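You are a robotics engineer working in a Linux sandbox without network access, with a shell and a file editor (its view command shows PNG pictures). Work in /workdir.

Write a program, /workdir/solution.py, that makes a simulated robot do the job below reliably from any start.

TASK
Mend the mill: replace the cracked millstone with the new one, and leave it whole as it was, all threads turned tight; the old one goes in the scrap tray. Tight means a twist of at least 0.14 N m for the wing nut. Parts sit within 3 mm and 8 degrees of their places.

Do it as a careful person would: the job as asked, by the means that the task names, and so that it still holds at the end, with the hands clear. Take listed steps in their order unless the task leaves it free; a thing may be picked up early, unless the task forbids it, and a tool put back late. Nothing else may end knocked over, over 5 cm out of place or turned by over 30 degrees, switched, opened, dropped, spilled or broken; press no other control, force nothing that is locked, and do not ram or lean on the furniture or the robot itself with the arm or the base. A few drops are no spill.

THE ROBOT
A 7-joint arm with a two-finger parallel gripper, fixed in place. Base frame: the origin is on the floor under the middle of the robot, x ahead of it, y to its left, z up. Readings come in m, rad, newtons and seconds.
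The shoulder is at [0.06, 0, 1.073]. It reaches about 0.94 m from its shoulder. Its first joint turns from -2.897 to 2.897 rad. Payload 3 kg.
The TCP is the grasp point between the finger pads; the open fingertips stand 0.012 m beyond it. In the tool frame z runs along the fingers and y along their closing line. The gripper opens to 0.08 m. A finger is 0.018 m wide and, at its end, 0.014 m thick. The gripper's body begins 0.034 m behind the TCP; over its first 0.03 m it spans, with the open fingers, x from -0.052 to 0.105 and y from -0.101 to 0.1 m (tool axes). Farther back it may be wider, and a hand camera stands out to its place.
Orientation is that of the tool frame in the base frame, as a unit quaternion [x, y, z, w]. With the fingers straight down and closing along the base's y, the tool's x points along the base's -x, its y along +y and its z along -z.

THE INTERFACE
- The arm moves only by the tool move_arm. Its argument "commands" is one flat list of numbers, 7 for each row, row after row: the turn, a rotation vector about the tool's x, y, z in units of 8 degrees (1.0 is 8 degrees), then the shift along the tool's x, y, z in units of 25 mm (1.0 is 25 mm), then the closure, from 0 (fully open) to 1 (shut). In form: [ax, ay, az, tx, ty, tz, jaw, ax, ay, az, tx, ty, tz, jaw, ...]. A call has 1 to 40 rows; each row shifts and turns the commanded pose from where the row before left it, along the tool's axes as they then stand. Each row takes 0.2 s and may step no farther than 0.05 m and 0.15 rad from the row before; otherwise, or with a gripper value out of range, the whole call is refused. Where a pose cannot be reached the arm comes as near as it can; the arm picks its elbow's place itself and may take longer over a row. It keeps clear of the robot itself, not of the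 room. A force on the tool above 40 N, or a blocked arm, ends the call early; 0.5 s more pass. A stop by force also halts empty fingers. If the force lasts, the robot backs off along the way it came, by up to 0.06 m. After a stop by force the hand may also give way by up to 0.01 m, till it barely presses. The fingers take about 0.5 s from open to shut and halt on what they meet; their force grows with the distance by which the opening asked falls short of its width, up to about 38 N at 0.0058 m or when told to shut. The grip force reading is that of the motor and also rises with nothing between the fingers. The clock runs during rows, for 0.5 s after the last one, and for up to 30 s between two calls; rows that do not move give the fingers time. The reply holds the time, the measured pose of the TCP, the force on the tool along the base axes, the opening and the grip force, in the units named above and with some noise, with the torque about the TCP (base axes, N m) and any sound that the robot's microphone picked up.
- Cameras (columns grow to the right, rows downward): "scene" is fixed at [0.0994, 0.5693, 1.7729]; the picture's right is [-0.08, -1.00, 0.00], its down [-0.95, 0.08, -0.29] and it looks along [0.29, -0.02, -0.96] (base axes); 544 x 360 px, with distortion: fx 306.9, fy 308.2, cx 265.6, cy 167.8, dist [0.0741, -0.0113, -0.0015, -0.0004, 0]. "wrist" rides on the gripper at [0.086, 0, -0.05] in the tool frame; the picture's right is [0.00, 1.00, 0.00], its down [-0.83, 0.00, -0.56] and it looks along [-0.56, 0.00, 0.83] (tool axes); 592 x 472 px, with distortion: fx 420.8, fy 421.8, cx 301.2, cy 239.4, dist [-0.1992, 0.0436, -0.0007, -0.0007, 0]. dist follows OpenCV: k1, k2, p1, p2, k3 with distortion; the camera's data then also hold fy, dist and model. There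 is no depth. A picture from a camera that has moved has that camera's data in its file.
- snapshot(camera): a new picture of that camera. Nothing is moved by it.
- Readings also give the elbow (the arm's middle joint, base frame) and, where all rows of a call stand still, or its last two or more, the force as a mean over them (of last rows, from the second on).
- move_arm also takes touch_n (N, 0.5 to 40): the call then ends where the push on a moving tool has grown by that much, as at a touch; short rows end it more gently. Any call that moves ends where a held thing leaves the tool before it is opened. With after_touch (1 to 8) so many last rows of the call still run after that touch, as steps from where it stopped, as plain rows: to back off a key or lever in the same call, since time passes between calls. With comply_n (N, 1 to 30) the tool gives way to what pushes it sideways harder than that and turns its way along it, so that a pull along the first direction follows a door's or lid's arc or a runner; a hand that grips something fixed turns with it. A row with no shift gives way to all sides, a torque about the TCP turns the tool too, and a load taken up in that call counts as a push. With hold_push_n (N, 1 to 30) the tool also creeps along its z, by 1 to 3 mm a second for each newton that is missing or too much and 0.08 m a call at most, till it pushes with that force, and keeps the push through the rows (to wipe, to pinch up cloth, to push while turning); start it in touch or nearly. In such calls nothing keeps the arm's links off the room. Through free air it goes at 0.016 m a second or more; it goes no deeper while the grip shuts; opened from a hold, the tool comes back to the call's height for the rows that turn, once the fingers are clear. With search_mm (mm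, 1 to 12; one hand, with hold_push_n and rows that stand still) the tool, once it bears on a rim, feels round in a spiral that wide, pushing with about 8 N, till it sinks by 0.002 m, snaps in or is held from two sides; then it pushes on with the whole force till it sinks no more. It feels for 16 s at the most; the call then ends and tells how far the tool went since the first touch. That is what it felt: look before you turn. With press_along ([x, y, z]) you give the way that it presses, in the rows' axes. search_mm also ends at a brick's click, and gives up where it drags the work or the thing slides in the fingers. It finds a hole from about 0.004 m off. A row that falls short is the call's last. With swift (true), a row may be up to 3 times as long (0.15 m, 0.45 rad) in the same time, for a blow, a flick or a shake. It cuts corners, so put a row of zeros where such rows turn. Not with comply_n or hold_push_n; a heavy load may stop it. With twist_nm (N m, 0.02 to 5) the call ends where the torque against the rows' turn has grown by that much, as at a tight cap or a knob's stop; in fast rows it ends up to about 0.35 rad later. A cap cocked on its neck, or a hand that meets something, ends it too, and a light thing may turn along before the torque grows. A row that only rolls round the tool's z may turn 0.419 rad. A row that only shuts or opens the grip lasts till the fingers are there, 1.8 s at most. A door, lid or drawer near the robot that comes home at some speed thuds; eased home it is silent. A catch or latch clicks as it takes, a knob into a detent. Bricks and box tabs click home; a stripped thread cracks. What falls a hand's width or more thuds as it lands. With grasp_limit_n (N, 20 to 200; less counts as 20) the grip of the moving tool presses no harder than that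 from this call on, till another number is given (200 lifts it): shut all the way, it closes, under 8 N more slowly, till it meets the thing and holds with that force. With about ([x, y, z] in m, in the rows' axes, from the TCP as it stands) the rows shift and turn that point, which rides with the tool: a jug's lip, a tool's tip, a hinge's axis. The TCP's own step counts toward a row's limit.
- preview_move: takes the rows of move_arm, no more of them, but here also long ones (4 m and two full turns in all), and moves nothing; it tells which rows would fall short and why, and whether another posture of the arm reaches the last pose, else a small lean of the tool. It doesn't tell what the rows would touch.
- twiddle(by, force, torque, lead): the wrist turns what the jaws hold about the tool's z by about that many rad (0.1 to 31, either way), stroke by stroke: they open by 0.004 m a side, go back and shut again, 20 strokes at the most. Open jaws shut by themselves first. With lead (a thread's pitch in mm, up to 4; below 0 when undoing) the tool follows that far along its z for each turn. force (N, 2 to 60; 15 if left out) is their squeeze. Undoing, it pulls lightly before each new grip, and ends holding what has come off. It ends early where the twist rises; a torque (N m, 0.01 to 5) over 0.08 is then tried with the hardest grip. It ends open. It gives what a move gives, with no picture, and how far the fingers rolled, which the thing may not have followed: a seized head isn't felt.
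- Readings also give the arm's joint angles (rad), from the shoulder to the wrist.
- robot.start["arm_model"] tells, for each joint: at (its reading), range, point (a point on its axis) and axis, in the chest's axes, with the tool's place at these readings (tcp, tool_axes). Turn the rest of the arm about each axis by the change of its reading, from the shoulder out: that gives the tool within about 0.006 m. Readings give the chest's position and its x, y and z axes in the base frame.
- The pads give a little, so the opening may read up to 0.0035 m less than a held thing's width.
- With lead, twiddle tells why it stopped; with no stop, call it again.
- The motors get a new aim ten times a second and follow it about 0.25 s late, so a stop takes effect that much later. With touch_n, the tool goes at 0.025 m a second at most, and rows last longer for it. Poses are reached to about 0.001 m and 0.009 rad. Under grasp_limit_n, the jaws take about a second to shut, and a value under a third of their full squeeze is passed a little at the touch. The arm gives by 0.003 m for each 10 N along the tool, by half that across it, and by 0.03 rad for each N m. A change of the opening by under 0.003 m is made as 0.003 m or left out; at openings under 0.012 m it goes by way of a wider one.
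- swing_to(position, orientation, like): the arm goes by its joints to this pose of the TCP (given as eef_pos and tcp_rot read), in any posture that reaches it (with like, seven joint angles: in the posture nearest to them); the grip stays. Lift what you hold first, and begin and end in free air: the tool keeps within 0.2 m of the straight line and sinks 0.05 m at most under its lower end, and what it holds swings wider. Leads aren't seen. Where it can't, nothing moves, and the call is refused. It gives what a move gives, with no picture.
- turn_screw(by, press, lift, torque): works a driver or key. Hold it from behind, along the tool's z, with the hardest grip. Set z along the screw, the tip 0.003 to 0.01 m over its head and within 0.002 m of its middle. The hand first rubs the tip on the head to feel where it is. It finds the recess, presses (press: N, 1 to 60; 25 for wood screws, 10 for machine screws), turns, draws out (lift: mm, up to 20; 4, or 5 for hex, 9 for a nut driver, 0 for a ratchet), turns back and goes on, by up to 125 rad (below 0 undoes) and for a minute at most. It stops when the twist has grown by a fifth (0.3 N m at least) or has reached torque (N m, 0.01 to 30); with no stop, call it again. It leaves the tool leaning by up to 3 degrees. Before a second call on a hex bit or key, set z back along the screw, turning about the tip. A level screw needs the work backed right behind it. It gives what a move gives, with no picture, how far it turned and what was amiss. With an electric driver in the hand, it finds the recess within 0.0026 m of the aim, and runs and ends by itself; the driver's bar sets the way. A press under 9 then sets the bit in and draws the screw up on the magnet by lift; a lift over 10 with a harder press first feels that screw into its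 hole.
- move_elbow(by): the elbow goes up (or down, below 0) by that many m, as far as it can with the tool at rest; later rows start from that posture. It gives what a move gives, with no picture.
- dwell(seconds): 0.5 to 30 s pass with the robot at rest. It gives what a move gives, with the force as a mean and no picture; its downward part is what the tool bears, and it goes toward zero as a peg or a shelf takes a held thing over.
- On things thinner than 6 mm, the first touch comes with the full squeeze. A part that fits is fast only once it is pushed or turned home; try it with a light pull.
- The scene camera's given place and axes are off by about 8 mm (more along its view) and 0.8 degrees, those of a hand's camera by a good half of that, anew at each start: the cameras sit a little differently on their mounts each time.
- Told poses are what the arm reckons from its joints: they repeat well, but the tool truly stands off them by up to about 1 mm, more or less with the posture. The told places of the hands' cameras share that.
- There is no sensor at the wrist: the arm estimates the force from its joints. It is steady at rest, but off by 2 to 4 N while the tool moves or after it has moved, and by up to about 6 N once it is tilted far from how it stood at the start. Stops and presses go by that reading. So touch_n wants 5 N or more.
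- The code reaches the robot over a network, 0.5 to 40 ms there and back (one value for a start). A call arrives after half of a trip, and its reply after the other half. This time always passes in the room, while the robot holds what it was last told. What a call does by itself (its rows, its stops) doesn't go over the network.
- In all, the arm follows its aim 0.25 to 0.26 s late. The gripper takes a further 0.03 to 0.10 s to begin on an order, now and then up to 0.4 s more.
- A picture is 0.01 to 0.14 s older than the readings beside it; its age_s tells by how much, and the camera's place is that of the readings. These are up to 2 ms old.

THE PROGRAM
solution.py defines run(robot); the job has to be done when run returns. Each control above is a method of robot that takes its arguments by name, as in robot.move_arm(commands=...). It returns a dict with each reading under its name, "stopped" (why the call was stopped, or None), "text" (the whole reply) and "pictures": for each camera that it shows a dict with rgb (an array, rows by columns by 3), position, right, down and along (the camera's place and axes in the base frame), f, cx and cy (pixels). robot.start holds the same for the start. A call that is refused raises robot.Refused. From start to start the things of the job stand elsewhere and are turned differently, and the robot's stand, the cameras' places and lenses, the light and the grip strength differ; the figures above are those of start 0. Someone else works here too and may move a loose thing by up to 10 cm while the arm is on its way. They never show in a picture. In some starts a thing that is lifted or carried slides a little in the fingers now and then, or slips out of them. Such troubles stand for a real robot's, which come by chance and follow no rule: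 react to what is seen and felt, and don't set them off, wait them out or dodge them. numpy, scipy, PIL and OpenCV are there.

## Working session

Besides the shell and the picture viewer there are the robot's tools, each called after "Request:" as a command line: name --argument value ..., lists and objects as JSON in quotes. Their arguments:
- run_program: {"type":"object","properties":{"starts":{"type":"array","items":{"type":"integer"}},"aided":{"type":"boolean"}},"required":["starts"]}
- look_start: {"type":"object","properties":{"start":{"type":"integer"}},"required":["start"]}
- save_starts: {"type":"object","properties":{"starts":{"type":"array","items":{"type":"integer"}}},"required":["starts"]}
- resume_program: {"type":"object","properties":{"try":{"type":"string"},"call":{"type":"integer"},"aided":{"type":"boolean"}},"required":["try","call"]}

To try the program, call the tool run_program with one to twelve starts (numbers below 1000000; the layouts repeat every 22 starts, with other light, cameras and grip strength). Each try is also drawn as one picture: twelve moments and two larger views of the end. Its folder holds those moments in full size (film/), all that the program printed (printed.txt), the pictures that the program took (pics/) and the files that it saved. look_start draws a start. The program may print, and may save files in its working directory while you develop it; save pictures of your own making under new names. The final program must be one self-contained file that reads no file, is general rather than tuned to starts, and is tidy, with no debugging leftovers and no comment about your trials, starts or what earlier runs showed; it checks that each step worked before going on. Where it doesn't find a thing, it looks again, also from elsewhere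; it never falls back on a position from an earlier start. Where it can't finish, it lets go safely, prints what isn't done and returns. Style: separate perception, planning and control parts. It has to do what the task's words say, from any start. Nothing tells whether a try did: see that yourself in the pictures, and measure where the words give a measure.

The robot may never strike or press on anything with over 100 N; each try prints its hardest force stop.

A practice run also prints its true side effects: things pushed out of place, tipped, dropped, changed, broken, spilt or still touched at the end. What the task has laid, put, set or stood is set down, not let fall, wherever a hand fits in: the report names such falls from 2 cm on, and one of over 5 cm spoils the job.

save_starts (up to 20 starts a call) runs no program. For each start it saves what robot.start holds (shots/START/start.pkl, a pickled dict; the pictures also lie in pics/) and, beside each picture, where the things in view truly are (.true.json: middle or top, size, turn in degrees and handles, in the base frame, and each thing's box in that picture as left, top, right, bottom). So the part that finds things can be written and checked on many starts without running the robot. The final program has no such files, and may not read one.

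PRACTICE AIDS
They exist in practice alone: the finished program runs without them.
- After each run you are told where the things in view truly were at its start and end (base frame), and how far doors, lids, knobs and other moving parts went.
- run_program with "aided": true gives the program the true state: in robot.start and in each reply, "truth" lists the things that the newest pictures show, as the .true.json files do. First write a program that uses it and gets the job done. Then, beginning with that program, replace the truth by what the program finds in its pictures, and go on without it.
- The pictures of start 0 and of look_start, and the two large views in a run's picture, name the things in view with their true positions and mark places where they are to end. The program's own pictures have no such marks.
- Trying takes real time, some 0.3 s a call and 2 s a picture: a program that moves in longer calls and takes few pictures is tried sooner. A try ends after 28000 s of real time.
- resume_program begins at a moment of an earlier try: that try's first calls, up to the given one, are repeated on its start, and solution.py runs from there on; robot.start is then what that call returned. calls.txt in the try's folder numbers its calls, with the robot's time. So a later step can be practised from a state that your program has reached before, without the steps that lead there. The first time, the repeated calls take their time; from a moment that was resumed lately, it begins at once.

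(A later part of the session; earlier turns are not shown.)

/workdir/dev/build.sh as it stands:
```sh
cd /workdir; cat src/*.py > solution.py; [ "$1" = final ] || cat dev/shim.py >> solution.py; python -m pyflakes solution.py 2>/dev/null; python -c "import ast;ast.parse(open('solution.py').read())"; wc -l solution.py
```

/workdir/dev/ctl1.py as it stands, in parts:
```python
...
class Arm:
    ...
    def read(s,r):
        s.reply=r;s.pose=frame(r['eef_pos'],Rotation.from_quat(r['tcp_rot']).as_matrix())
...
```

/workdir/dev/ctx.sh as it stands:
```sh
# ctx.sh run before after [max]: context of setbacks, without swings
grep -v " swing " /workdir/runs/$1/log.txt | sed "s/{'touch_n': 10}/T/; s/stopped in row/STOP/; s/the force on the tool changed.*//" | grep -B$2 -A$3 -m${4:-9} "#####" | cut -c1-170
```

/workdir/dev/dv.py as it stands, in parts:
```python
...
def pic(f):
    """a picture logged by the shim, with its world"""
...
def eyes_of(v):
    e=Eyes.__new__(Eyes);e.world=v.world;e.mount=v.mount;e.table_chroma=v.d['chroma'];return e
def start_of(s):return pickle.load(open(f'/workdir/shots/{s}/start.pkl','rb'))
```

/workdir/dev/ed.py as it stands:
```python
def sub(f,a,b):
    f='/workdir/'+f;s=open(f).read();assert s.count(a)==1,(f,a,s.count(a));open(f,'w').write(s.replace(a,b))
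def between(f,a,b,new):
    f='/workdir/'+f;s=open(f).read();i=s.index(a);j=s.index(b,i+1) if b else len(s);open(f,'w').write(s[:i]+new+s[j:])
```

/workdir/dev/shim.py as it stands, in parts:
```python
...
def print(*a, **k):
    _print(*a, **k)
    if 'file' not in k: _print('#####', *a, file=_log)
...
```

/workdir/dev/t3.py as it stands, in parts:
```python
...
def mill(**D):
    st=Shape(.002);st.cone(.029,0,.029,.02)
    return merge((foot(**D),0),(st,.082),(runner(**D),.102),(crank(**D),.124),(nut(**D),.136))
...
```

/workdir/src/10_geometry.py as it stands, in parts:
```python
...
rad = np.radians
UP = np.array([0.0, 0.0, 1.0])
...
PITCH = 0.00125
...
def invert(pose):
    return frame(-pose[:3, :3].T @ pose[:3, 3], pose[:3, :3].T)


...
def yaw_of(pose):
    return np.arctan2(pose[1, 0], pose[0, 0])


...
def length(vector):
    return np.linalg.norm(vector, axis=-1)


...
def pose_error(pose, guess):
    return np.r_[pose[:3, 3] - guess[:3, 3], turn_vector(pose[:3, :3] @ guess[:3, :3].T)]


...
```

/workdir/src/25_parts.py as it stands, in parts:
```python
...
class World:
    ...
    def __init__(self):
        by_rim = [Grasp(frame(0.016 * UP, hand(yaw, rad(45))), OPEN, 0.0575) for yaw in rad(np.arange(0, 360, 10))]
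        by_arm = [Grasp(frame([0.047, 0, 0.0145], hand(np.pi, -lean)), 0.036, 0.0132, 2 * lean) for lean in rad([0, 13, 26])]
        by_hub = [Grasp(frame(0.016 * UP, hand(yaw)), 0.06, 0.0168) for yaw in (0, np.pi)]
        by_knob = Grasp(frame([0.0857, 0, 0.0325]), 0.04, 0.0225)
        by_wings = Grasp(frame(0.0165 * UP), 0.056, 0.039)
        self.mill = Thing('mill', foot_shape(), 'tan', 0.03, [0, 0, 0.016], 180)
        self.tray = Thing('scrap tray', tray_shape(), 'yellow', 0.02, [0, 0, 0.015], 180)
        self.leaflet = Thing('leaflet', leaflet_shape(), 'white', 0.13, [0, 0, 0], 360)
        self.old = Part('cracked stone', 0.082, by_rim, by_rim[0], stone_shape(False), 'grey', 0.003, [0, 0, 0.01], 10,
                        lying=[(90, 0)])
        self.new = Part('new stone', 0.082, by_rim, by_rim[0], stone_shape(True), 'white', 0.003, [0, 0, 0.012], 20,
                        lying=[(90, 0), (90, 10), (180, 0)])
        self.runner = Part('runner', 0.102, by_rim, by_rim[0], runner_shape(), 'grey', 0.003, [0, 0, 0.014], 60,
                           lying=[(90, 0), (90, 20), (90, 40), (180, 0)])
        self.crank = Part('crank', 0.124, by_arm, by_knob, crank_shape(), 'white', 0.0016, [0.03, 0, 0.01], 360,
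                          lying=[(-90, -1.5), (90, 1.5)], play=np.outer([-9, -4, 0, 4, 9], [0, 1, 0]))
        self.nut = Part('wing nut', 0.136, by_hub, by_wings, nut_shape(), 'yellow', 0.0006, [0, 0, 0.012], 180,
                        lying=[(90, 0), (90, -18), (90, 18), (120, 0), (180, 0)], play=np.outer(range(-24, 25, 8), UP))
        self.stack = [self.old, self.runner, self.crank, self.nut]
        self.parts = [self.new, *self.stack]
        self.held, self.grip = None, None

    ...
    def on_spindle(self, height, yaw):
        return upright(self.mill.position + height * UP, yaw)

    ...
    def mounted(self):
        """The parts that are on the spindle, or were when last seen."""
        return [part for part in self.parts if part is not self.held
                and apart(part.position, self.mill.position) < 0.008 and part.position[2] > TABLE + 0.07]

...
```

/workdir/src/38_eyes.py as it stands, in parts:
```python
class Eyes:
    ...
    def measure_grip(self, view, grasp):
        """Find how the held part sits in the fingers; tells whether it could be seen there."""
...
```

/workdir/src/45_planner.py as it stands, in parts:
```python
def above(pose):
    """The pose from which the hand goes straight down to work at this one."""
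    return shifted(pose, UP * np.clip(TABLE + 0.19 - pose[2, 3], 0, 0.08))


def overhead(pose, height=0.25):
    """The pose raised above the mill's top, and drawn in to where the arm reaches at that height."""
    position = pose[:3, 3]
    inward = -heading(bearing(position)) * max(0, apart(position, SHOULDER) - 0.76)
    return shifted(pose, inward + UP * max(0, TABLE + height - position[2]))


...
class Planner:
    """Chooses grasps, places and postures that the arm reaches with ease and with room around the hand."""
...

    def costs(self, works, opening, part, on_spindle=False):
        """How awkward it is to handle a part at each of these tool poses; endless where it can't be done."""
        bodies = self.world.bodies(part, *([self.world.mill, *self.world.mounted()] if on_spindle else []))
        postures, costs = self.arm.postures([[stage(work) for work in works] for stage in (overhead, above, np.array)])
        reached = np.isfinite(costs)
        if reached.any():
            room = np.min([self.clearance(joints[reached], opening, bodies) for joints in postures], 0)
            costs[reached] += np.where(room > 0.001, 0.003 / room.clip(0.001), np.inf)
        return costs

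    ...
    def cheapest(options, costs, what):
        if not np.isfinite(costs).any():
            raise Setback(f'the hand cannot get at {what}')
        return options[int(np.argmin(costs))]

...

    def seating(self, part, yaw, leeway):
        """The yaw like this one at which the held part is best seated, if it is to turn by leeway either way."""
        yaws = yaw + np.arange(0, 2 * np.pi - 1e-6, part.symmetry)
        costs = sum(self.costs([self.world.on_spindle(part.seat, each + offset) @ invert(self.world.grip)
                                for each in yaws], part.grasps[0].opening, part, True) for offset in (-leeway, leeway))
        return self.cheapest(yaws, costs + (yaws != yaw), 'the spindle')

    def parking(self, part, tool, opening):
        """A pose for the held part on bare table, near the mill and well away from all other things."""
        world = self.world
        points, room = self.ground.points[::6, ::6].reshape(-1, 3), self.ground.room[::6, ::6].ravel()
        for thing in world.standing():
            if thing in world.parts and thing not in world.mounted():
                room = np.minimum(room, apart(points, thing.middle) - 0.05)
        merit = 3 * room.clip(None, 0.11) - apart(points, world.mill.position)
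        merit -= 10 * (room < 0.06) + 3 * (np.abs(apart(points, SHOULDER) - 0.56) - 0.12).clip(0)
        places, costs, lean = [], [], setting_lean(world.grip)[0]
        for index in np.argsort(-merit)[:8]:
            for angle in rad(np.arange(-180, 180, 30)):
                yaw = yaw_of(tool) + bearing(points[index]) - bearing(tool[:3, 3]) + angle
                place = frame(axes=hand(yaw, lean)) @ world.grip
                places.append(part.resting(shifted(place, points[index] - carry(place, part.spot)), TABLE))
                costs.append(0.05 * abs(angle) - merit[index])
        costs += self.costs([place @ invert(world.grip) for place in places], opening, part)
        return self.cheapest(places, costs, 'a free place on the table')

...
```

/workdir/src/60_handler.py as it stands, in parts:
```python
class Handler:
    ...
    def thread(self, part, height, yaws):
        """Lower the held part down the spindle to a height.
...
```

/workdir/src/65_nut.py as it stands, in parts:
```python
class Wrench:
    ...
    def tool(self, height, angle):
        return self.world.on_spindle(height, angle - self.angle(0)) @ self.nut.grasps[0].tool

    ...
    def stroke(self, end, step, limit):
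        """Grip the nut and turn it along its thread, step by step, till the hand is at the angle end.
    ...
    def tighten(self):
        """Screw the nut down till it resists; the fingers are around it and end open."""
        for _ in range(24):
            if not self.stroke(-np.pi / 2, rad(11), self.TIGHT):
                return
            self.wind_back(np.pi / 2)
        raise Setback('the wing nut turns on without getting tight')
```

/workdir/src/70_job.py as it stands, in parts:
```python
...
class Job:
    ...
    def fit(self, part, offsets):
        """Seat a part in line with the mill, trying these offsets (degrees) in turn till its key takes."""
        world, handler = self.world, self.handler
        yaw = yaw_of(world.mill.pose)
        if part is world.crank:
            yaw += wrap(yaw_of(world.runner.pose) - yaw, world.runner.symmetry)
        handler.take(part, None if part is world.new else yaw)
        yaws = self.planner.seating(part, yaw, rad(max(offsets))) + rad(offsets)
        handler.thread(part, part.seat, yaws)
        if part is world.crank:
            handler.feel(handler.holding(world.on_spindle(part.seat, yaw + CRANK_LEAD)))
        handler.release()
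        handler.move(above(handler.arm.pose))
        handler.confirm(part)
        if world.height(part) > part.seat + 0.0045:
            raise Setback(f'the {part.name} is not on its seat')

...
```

```bash
cd /workdir && cat dev/ed.py && cat > dev/e1.py <<'E'
exec(open('/workdir/dev/ed.py').read())
sub('45_planner.py','''    def costs(self, works, opening, part, on_spindle=False):
        """How awkward it is to handle a part at each of these tool poses; endless where it can't be done."""
        bodies = self.world.bodies(part, *([self.world.mill, *self.world.mounted()] if on_spindle else []))
        postures, costs = self.arm.postures([[stage(work) for work in works] for stage in (overhead, above, np.array)])
''','''    def costs(self, works, opening, part, on_spindle=False, later=()):
        """How awkward it is to handle a part at each of these tool poses; endless where it can't be done.

        later holds further lists of poses, which the arm has to reach from these without a new posture.
        """
        bodies = self.world.bodies(part, *([self.world.mill, *self.world.mounted()] if on_spindle else []))
        postures, costs = self.arm.postures([[*map(overhead, works)], [*map(above, works)], works, *later])
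''')
between('45_planner.py','    def seating(','    def parking(','''    def seating(self, part, yaw, offsets):
        """The yaws at which to try the held part on its seat: these offsets from yaw, or from one like it."""
        yaws = yaw + np.arange(0, 2 * np.pi - 1e-6, part.symmetry)
        first, *later = [[self.world.on_spindle(part.seat, each + offset) @ invert(self.world.grip) for each in yaws]
                         for offset in offsets]
        costs = self.costs(first, part.grasps[0].opening, part, True, later)
        return self.cheapest(yaws, costs + (part is not self.world.new) * (yaws != yaw), 'the spindle') + offsets

''')
sub('70_job.py','''        yaws = self.planner.seating(part, yaw, rad(max(offsets))) + rad(offsets)
        handler.thread(part, part.seat, yaws)
''','''        handler.thread(part, part.seat, self.planner.seating(part, yaw, rad(offsets)))
''')
sub('25_parts.py','''lying=[(90, 0), (90, 10), (180, 0)])''','''lying=[(90, 0), (90, 10), (180, 0)], play=np.outer([-7, 0, 7], UP))''')
sub('25_parts.py','''lying=[(90, 0), (90, 20), (90, 40), (180, 0)])''','''lying=[(90, 0), (90, 20), (90, 40), (180, 0)], play=np.outer([-10, 0, 10], UP))''')
sub('65_nut.py','''            if not self.stroke(-np.pi / 2, rad(11), self.TIGHT):''','''            step = rad(12 if self.height > self.nut.seat + PITCH else 6)
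            if not self.stroke(-np.pi / 2, step, self.TIGHT):''')
E
python dev/e1.py && cat > dev/t1.py <<'E'
exec(open('/workdir/dev/dv.py').read())
v=pic('/workdir/runs/029_start4/028.pkl');w=v.world;P=Planner(start_of(4),w)
part=w.new;yaw=yaw_of(w.mill.pose)
ys=P.seating(part,yaw,rad([0,-20,20]));print(np.degrees(ys-yaw))
works=[w.on_spindle(part.seat,y)@invert(w.grip) for y in ys]
print(P.arm.postures([[s] for s in (overhead(works[0]),above(works[0]),*works)]))
for n in (26,27):
    v=pic('/workdir/runs/029_start6/%03d.pkl'%n);w=v.world;e=eyes_of(v);w.new.pose=v.tool@w.grip
    g=min(w.new.grasps,key=lambda g:length(pose_error(w.grip,invert(g.tool))))
    print(e.measure_grip(v,g),pose_error(w.grip,invert(g.tool)))
E
OMP_NUM_THREADS=1 python dev/t1.py
```

```text
def sub(f,a,b):
    f='/workdir/'+f;s=open(f).read();assert s.count(a)==1,(f,a,s.count(a));open(f,'w').write(s.replace(a,b))
def between(f,a,b,new):
    f='/workdir/'+f;s=open(f).read();i=s.index(a);j=s.index(b,i+1) if b else len(s);open(f,'w').write(s[:i]+new+s[j:])
-20 [0.341  0.6142 0.2692 0.1792 0.175  0.363     inf    inf    inf    inf    inf    inf    inf    inf    inf 0.1908 0.175  0.2112]
0 [0.6142 0.2692 0.1792 0.175  0.363     inf    inf    inf    inf    inf    inf    inf    inf    inf 0.1908 0.175  0.2112 0.341 ]
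20 [0.2692 0.1792 0.175  0.363     inf    inf    inf    inf    inf    inf    inf    inf    inf 0.1908 0.175  0.2112 0.341  0.6142]
0.0
(array([[[ 2.1313,  1.5371, -1.6   ,  1.7642,  2.1263,  1.0449,  2.2333]],

       [[ 2.013 ,  1.7309, -1.6   ,  1.5755,  2.2819,  1.0098,  2.3127]],

       [[ 1.9996,  1.9222, -1.6   ,  1.5188,  2.4546,  0.9692,  2.3469]],

       [[ 2.0225,  1.943 , -1.6   ,  1.4625,  2.1489,  0.7919, -3.431 ]],

       [[ 1.9228,  1.8732, -1.6   ,  1.5238,  2.5912,  1.2283,  1.9575]]]), array([inf]))
(array([[[ 0.297 ,  0.7521,  0.8   ,  1.7162, -1.3843,  0.244 , -2.2488]],

       [[ 0.3721,  1.015 ,  0.8   ,  1.4924, -1.5547,  0.2962, -2.2235]],

       [[ 0.3896,  1.1976,  0.8   ,  1.3901, -1.7963,  0.2922, -2.0965]]]), array([0.5392]))
(array([[[ 0.6696,  0.5757,  0.4   ,  1.715 , -1.3452,  0.3293, -1.7916]],

       [[ 0.7039,  0.8193,  0.4   ,  1.4968, -1.4728,  0.3555, -1.7341]],

       [[ 0.7107,  0.9834,  0.4   ,  1.403 , -1.6926,  0.3533, -1.5626]]]), array([0.266]))
(array([[[ 1.4097,  0.57  , -0.4   ,  1.704 ,  1.3525,  0.442 ,  1.6818]],

       [[ 1.3772,  0.8119, -0.4   ,  1.4908,  1.4712,  0.4659,  1.6322]],

       [[ 1.3715,  0.9723, -0.4   ,  1.4082,  1.6634,  0.4621,  1.4826]]]), array([0.1942]))
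[-2.8623 -1.7279 -2.8623  0.5    -2.1     0.1    -3.6477] [2.8623 1.7279 2.8623 3.0369 2.1    3.1241 2.0769]Traceback (most recent call last):
  File "/workdir/dev/e1.py", line 2, in <module>
    sub('45_planner.py','''    def costs(self, works, opening, part, on_spindle=False):
    ~~~^^^^^^^^^^^^^^^^^^^^^^^^^^^^^^^^^^^^^^^^^^^^^^^^^^^^^^^^^^^^^^^^^^^^^^^^^^^^^^^^
            """How awkward it is to handle a part at each of these tool poses; endless where it can't be done."""
            ^^^^^^^^^^^^^^^^^^^^^^^^^^^^^^^^^^^^^^^^^^^^^^^^^^^^^^^^^^^^^^^^^^^^^^^^^^^^^^^^^^^^^^^^^^^^^^^^^^^^^
    ...<8 lines>...
            postures, costs = self.arm.postures([[*map(overhead, works)], [*map(above, works)], works, *later])
            ^^^^^^^^^^^^^^^^^^^^^^^^^^^^^^^^^^^^^^^^^^^^^^^^^^^^^^^^^^^^^^^^^^^^^^^^^^^^^^^^^^^^^^^^^^^^^^^^^^^
    ''')
    ^^^^
  File "<string>", line 2, in sub
FileNotFoundError: [Errno 2] No such file or directory: '/workdir/45_planner.py'
```

```bash
cd /workdir && sed -i "s#f='/workdir/'+f;#f='/workdir/'+('' if '/' in f else 'src/')+f;#" dev/ed.py && python dev/e1.py && cat > dev/t1.py <<'E'
exec(open('/workdir/dev/dv.py').read())
v=pic('/workdir/runs/029_start4/028.pkl');w=v.world;P=Planner(start_of(4),w)
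part=w.new;yaw=yaw_of(w.mill.pose)
ys=P.seating(part,yaw,rad([0,-20,20]));print(np.degrees(ys-yaw))
works=[w.on_spindle(part.seat,y)@invert(w.grip) for y in ys]
print(P.arm.postures([[s] for s in (overhead(works[0]),above(works[0]),*works)]))
for n in (26,27):
    v=pic('/workdir/runs/029_start6/%03d.pkl'%n);w=v.world;e=eyes_of(v);w.new.pose=v.tool@w.grip
    g=min(w.new.grasps,key=lambda g:length(pose_error(w.grip,invert(g.tool))))
    print(e.measure_grip(v,g),pose_error(w.grip,invert(g.tool)))
E
OMP_NUM_THREADS=1 python dev/t1.py; bash dev/build.sh
```

```text
[300. 280. 320.]
(array([[[ 1.1629,  0.607 , -0.    ,  1.5397, -0.9891,  0.8526, -1.4175]],

       [[ 1.1553,  0.8435, -0.    ,  1.3192, -1.0022,  0.8386, -1.4041]],

       [[ 1.1487,  0.9874, -0.    ,  1.2613, -1.0735,  0.7902, -1.3061]],

       [[ 1.2039,  1.1575, -0.    ,  0.9318, -0.8818,  1.1547, -1.2381]],

       [[ 1.0727,  0.9251, -0.    ,  1.3964, -1.2742,  0.467 , -1.4041]]]), array([0.1362]))
True [-0.0031 -0.      0.0032  0.0866 -0.0294 -0.1222]
True [-0.0031  0.      0.0032  0.0855 -0.0307 -0.1236]
1689 solution.py
```

Request:
run_program --starts '[4,7,8,10,14,15]' --aided true

```text
start 4: the program ran to its end; ended at 789 s after 629 calls; force stops 0; side effects: none; picture: runs/030_start4/film.png
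truly, at the start (base frame, m): seed mill foot middle [0.454, 0.696, 0.815], turned -26.0 degrees; new millstone middle [0.52, 0.505, 0.75], turned -23.0 degrees; runner stone middle [0.454, 0.696, 0.856], turned -26.0 degrees; mill crank middle [0.491, 0.678, 0.887], turned -26.0 degrees; wing nut middle [0.454, 0.696, 0.888], turned -26.0 degrees; cracked millstone middle [0.454, 0.696, 0.832], turned -26.0 degrees; scrap tray top [0.749, 0.34, 0.744], turned -45.0 degrees
truly, at the end (base frame, m): seed mill foot middle [0.454, 0.697, 0.815], turned -26.0 degrees; new millstone middle [0.453, 0.697, 0.832], turned -147.0 degrees; runner stone middle [0.453, 0.697, 0.856], turned -25.0 degrees; mill crank middle [0.49, 0.676, 0.887], turned -30.0 degrees; wing nut middle [0.454, 0.697, 0.888], turned -162.0 degrees; cracked millstone middle [0.748, 0.341, 0.754], turned 77.0 degrees; scrap tray top [0.749, 0.34, 0.744], turned -45.0 degrees
fit the crank: the hand did not get where it should: None
fit the crank: something keeps the fingers off the crank
The mill is mended.

start 7: the program ran to its end; ended at 739 s after 603 calls; force stops 0; side effects: none; picture: runs/030_start7/film.png
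truly, at the start (base frame, m): seed mill foot middle [0.659, -0.001, 0.815], turned -128.0 degrees; new millstone middle [0.853, 0.245, 0.75], turned 55.0 degrees; runner stone middle [0.659, -0.001, 0.856], turned -128.0 degrees; mill crank middle [0.634, -0.034, 0.887], turned -128.0 degrees; wing nut middle [0.659, -0.001, 0.888], turned -128.0 degrees; cracked millstone middle [0.659, -0.001, 0.832], turned -128.0 degrees; scrap tray top [0.77, -0.24, 0.744], turned -90.0 degrees
truly, at the end (base frame, m): seed mill foot middle [0.66, 0.0, 0.815], turned -128.0 degrees; new millstone middle [0.66, 0.0, 0.832], turned -68.0 degrees; runner stone middle [0.66, 0.0, 0.856], turned -128.0 degrees; mill crank middle [0.631, -0.03, 0.887], turned -134.0 degrees; wing nut middle [0.66, 0.0, 0.888], turned 135.0 degrees; cracked millstone middle [0.772, -0.241, 0.754], turned 48.0 degrees; scrap tray top [0.77, -0.24, 0.744], turned -90.0 degrees
The mill is mended.

start 8: the program ran to its end; ended at 433 s after 293 calls; force stops 0; side effects: none; picture: runs/030_start8/film.png
truly, at the start (base frame, m): seed mill foot middle [0.765, -0.109, 0.815], turned -87.0 degrees; new millstone middle [0.481, 0.23, 0.75], turned -72.0 degrees; runner stone middle [0.765, -0.109, 0.856], turned -87.0 degrees; mill crank middle [0.768, -0.151, 0.887], turned -87.0 degrees; wing nut middle [0.765, -0.109, 0.888], turned -87.0 degrees; cracked millstone middle [0.765, -0.109, 0.832], turned -87.0 degrees; scrap tray top [0.586, 0.024, 0.744], turned 95.0 degrees
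truly, at the end (base frame, m): seed mill foot middle [0.765, -0.109, 0.815], turned -87.0 degrees; new millstone middle [0.765, -0.108, 0.832], turned 32.0 degrees; runner stone middle [0.765, -0.108, 0.856], turned -86.0 degrees; mill crank middle [0.771, -0.153, 0.883], turned -83.0 degrees; wing nut middle [0.867, -0.024, 0.751], turned 115.0 degrees; cracked millstone middle [0.586, 0.023, 0.754], turned 131.0 degrees; scrap tray top [0.586, 0.024, 0.744], turned 95.0 degrees
take off the wing nut: the wing nut slipped out of the fingers
screw the wing nut tight: the hand cannot get at the wing nut
screw the wing nut tight: the hand cannot get at the wing nut
screw the wing nut tight: the hand cannot get at the wing nut
screw the wing nut tight: the hand cannot get at the wing nut
screw the wing nut tight: the hand cannot get at the wing nut
screw the wing nut tight: the hand cannot get at the wing nut
Not done: screw the wing nut tight; draw the hand back

start 10: the program ran to its end; ended at 715 s after 596 calls; force stops 0; side effects: none; picture: runs/030_start10/film.png
truly, at the start (base frame, m): seed mill foot middle [0.497, 0.44, 0.815], turned -54.0 degrees; new millstone middle [0.49, 0.715, 0.75], turned 39.0 degrees; runner stone middle [0.497, 0.44, 0.856], turned -54.0 degrees; mill crank middle [0.521, 0.406, 0.887], turned -54.0 degrees; wing nut middle [0.497, 0.44, 0.888], turned -54.0 degrees; cracked millstone middle [0.497, 0.44, 0.832], turned -54.0 degrees; scrap tray top [0.785, 0.304, 0.744], turned -45.0 degrees
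truly, at the end (base frame, m): seed mill foot middle [0.496, 0.439, 0.815], turned -54.0 degrees; new millstone middle [0.496, 0.439, 0.832], turned 7.0 degrees; runner stone middle [0.496, 0.44, 0.856], turned -54.0 degrees; mill crank middle [0.517, 0.403, 0.887], turned -60.0 degrees; wing nut middle [0.496, 0.439, 0.888], turned 2.0 degrees; cracked millstone middle [0.783, 0.303, 0.754], turned 98.0 degrees; scrap tray top [0.785, 0.304, 0.744], turned -45.0 degrees
The mill is mended.

start 14: the program ran to its end; ended at 1005 s after 781 calls; force stops 0; side effects: none; picture: runs/030_start14/film.png
truly, at the start (base frame, m): seed mill foot middle [0.527, 0.572, 0.815], turned -76.0 degrees; new millstone middle [0.302, 0.519, 0.75], turned 79.0 degrees; runner stone middle [0.527, 0.572, 0.856], turned -76.0 degrees; mill crank middle [0.537, 0.531, 0.887], turned -76.0 degrees; wing nut middle [0.527, 0.572, 0.888], turned -76.0 degrees; cracked millstone middle [0.527, 0.572, 0.832], turned -76.0 degrees; scrap tray top [0.679, 0.34, 0.744], turned -45.0 degrees
truly, at the end (base frame, m): seed mill foot middle [0.527, 0.572, 0.815], turned -76.0 degrees; new millstone middle [0.527, 0.572, 0.832], turned 43.0 degrees; runner stone middle [0.527, 0.573, 0.856], turned -75.0 degrees; mill crank middle [0.534, 0.531, 0.887], turned -81.0 degrees; wing nut middle [0.527, 0.572, 0.888], turned 8.0 degrees; cracked millstone middle [0.678, 0.339, 0.754], turned 54.0 degrees; scrap tray top [0.679, 0.34, 0.744], turned -45.0 degrees
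fit the crank: the crank slipped out of the fingers
fit the crank: the crank is not where it was
fit the crank: the crank did not go down the spindle
fit the crank: the crank did not go down the spindle
fit the crank: the crank did not go down the spindle
The mill is mended.

start 15: the program ran to its end; ended at 850 s after 719 calls; force stops 0; side effects: none; picture: runs/030_start15/film.png
truly, at the start (base frame, m): seed mill foot middle [0.614, 0.548, 0.815], turned -31.0 degrees; new millstone middle [0.415, 0.669, 0.75], turned -178.0 degrees; runner stone middle [0.614, 0.548, 0.856], turned -31.0 degrees; mill crank middle [0.649, 0.526, 0.887], turned -31.0 degrees; wing nut middle [0.614, 0.548, 0.888], turned -31.0 degrees; cracked millstone middle [0.614, 0.548, 0.832], turned -31.0 degrees; scrap tray top [0.785, 0.375, 0.744], turned -45.0 degrees
truly, at the end (base frame, m): seed mill foot middle [0.614, 0.548, 0.815], turned -31.0 degrees; new millstone middle [0.615, 0.548, 0.832], turned -92.0 degrees; runner stone middle [0.613, 0.549, 0.856], turned -30.0 degrees; mill crank middle [0.648, 0.525, 0.887], turned -35.0 degrees; wing nut middle [0.614, 0.548, 0.888], turned 1.0 degrees; cracked millstone middle [0.786, 0.376, 0.754], turned 83.0 degrees; scrap tray top [0.785, 0.375, 0.744], turned -45.0 degrees
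take off the crank: something keeps the fingers off the crank
take off the crank: the hand did not get where it should: None
fit the new stone: the new stone slipped out of the fingers
fit the new stone: the new stone did not go down the spindle
The mill is mended.
```

```bash
cd /workdir && bash dev/ctx.sh 030_start8 12 10 2
```

```text
c135 t192.6 move_1 p[765.0 -108.4 898.7] g59.8 F[0, -1, -2] Mz0.06 q3 -0.37 q7 0.57  
c136 t193.7 move_1 p[764.8 -108.5 898.7] g16.1 F[-1, -1, -2] Mz0.05 q3 -0.37 q7 0.57  
c137 t195.0 move_4 p[764.7 -109.3 898.8] g16.1 F[1, -1, 0] Mz0.07 q3 -0.25 q7 -0.17  
c138 t196.3 move_4 p[764.8 -109.7 898.9] g16.1 F[1, -2, 2] Mz0.04 q3 -0.10 q7 -0.89  
c139 t197.7 move_4 p[765.2 -109.8 899.0] g16.1 F[1, -2, 1] Mz-0.01 q3 0.04 q7 -1.61  
c140 t199.0 move_4 p[765.5 -109.2 899.3] g16.1 F[1, -4, 1] Mz-0.03 q3 0.15 q7 -2.35  
c141 t200.1 move_3 p[765.6 -109.3 901.9] g16.1 F[0, 0, -2] Mz-0.01 q3 0.15 q7 -2.34  
c142 t201.2 move_3 p[765.5 -109.4 899.3] g16.1 F[3, -1, 1] Mz0.00 q3 0.15 q7 -2.34  
c143 t201.9 move_1 p[765.5 -109.4 899.3] g16.1 F[3, -2, 1] Mz0.00 q3 0.15 q7 -2.34  
c144 t203.4 move_5T p[765.1 -108.9 912.7] g16.1 F[-1, -1, -3] Mz0.01 q3 0.16 q7 -2.36  
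c145 t205.1 move_4 p[765.0 -108.8 989.4] g16.7 F[0, 1, -2] Mz0.06 q3 0.18 q7 -2.37  
c147 t206.8 move_1 p[765.1 -108.8 989.5] g59.8 F[1, 0, -1] Mz0.05 q3 0.18 q7 -2.37  
##### take off the wing nut: the wing nut slipped out of the fingers
c149 pic 010
      SEE mill q0.85 [765.0 -109.0 739.4] yaw[-86.9] tilt[0.0] ERR [-0.0 0.0 -0.6] yaw [0.1] truetilt 0  
      SEE wing nut q0.46 [769.2 -109.9 885.8] yaw[97.0] tilt[0.1] ERR [-97.7 -85.9 147.0] yaw [-18.0] truetilt 75  REJECTED
      SEE wing nut q0.66 [855.0 -11.5 749.0] yaw[66.6] tilt[88.8] ERR [-0.8 7.7 -1.7] yaw [-48.4] truetilt 75  
===== take off the crank
c153 t219.1 move_3 p[768.0 -155.0 930.2] g59.8 F[-1, 1, -1] Mz-0.01 q3 -0.00 q7 1.30  
c154 t220.1 move_1 p[767.1 -155.5 930.3] g35.7 F[-1, 1, -1] Mz-0.03 q3 -0.00 q7 1.30  
c155 pic 011
      SEE crank q0.87 [764.9 -108.4 866.0] yaw[-84.1] tilt[13.0] ERR [-0.1 -0.9 -2.9] yaw [-0.1] truetilt 12  
c156 t222.0 move_2 p[769.8 -156.5 930.6] g35.7 F[0, 0, -1] Mz-0.06 q3 0.09 q7 1.14  
--
      SEE mill q0.96 [765.1 -109.7 739.3] yaw[-86.9] tilt[0.0] ERR [0.1 -0.7 -0.7] yaw [0.1] truetilt 0  
c283 t419.5 move_6T p[767.1 -155.8 909.8] g13.3 F[-1, -1, -2] Mz-0.14 q3 -0.00 q7 1.33  
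c284 t420.2 move_1T p[767.0 -155.8 909.8] g13.3 F[-1, -1, -2] Mz-0.16 q3 0.00 q7 1.33  
c285 t422.4 move_8T p[767.2 -155.9 878.5] g13.3 F[0, -1, -1] Mz0.07 q3 -0.00 q7 1.33  
c286 pic 038
      SEE crank q0.88 [764.4 -109.1 862.9] yaw[-86.7] tilt[0.3] ERR [-0.2 -0.7 -1.4] yaw [0.3] truetilt 0 slip [0.3 -0.3 -0.3] [-0.1 2.1 -0.3] 
c287 t423.7 move_2T p[771.9 -155.8 879.7] g13.3 F[2, 0, -2] Mz-0.01 q3 0.01 q7 1.24  
c288 t424.6 move_1 p[771.8 -155.8 879.6] g36.3 F[2, 0, -1] Mz0.00 q3 0.01 q7 1.24  
c289 t425.8 move_3 p[771.7 -155.6 930.1] g36.3 F[-1, 0, -2] Mz-0.05 q3 0.01 q7 1.23  
c290 pic 039
      SEE crank q0.82 [765.2 -108.5 865.7] yaw[-82.4] tilt[12.2] ERR [0.2 -0.7 -2.6] yaw [0.6] truetilt 11  
===== screw the wing nut tight
##### screw the wing nut tight: the hand cannot get at the wing nut
##### screw the wing nut tight: the hand cannot get at the wing nut
##### screw the wing nut tight: the hand cannot get at the wing nut
##### screw the wing nut tight: the hand cannot get at the wing nut
##### screw the wing nut tight: the hand cannot get at the wing nut
##### screw the wing nut tight: the hand cannot get at the wing nut
===== draw the hand back
c291 t428.7 move_4 p[771.8 -156.1 989.9] g36.3 F[0, 1, -2] Mz-0.03 q3 0.00 q7 1.23  
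##### Not done: screw the wing nut tight; draw the hand back
```

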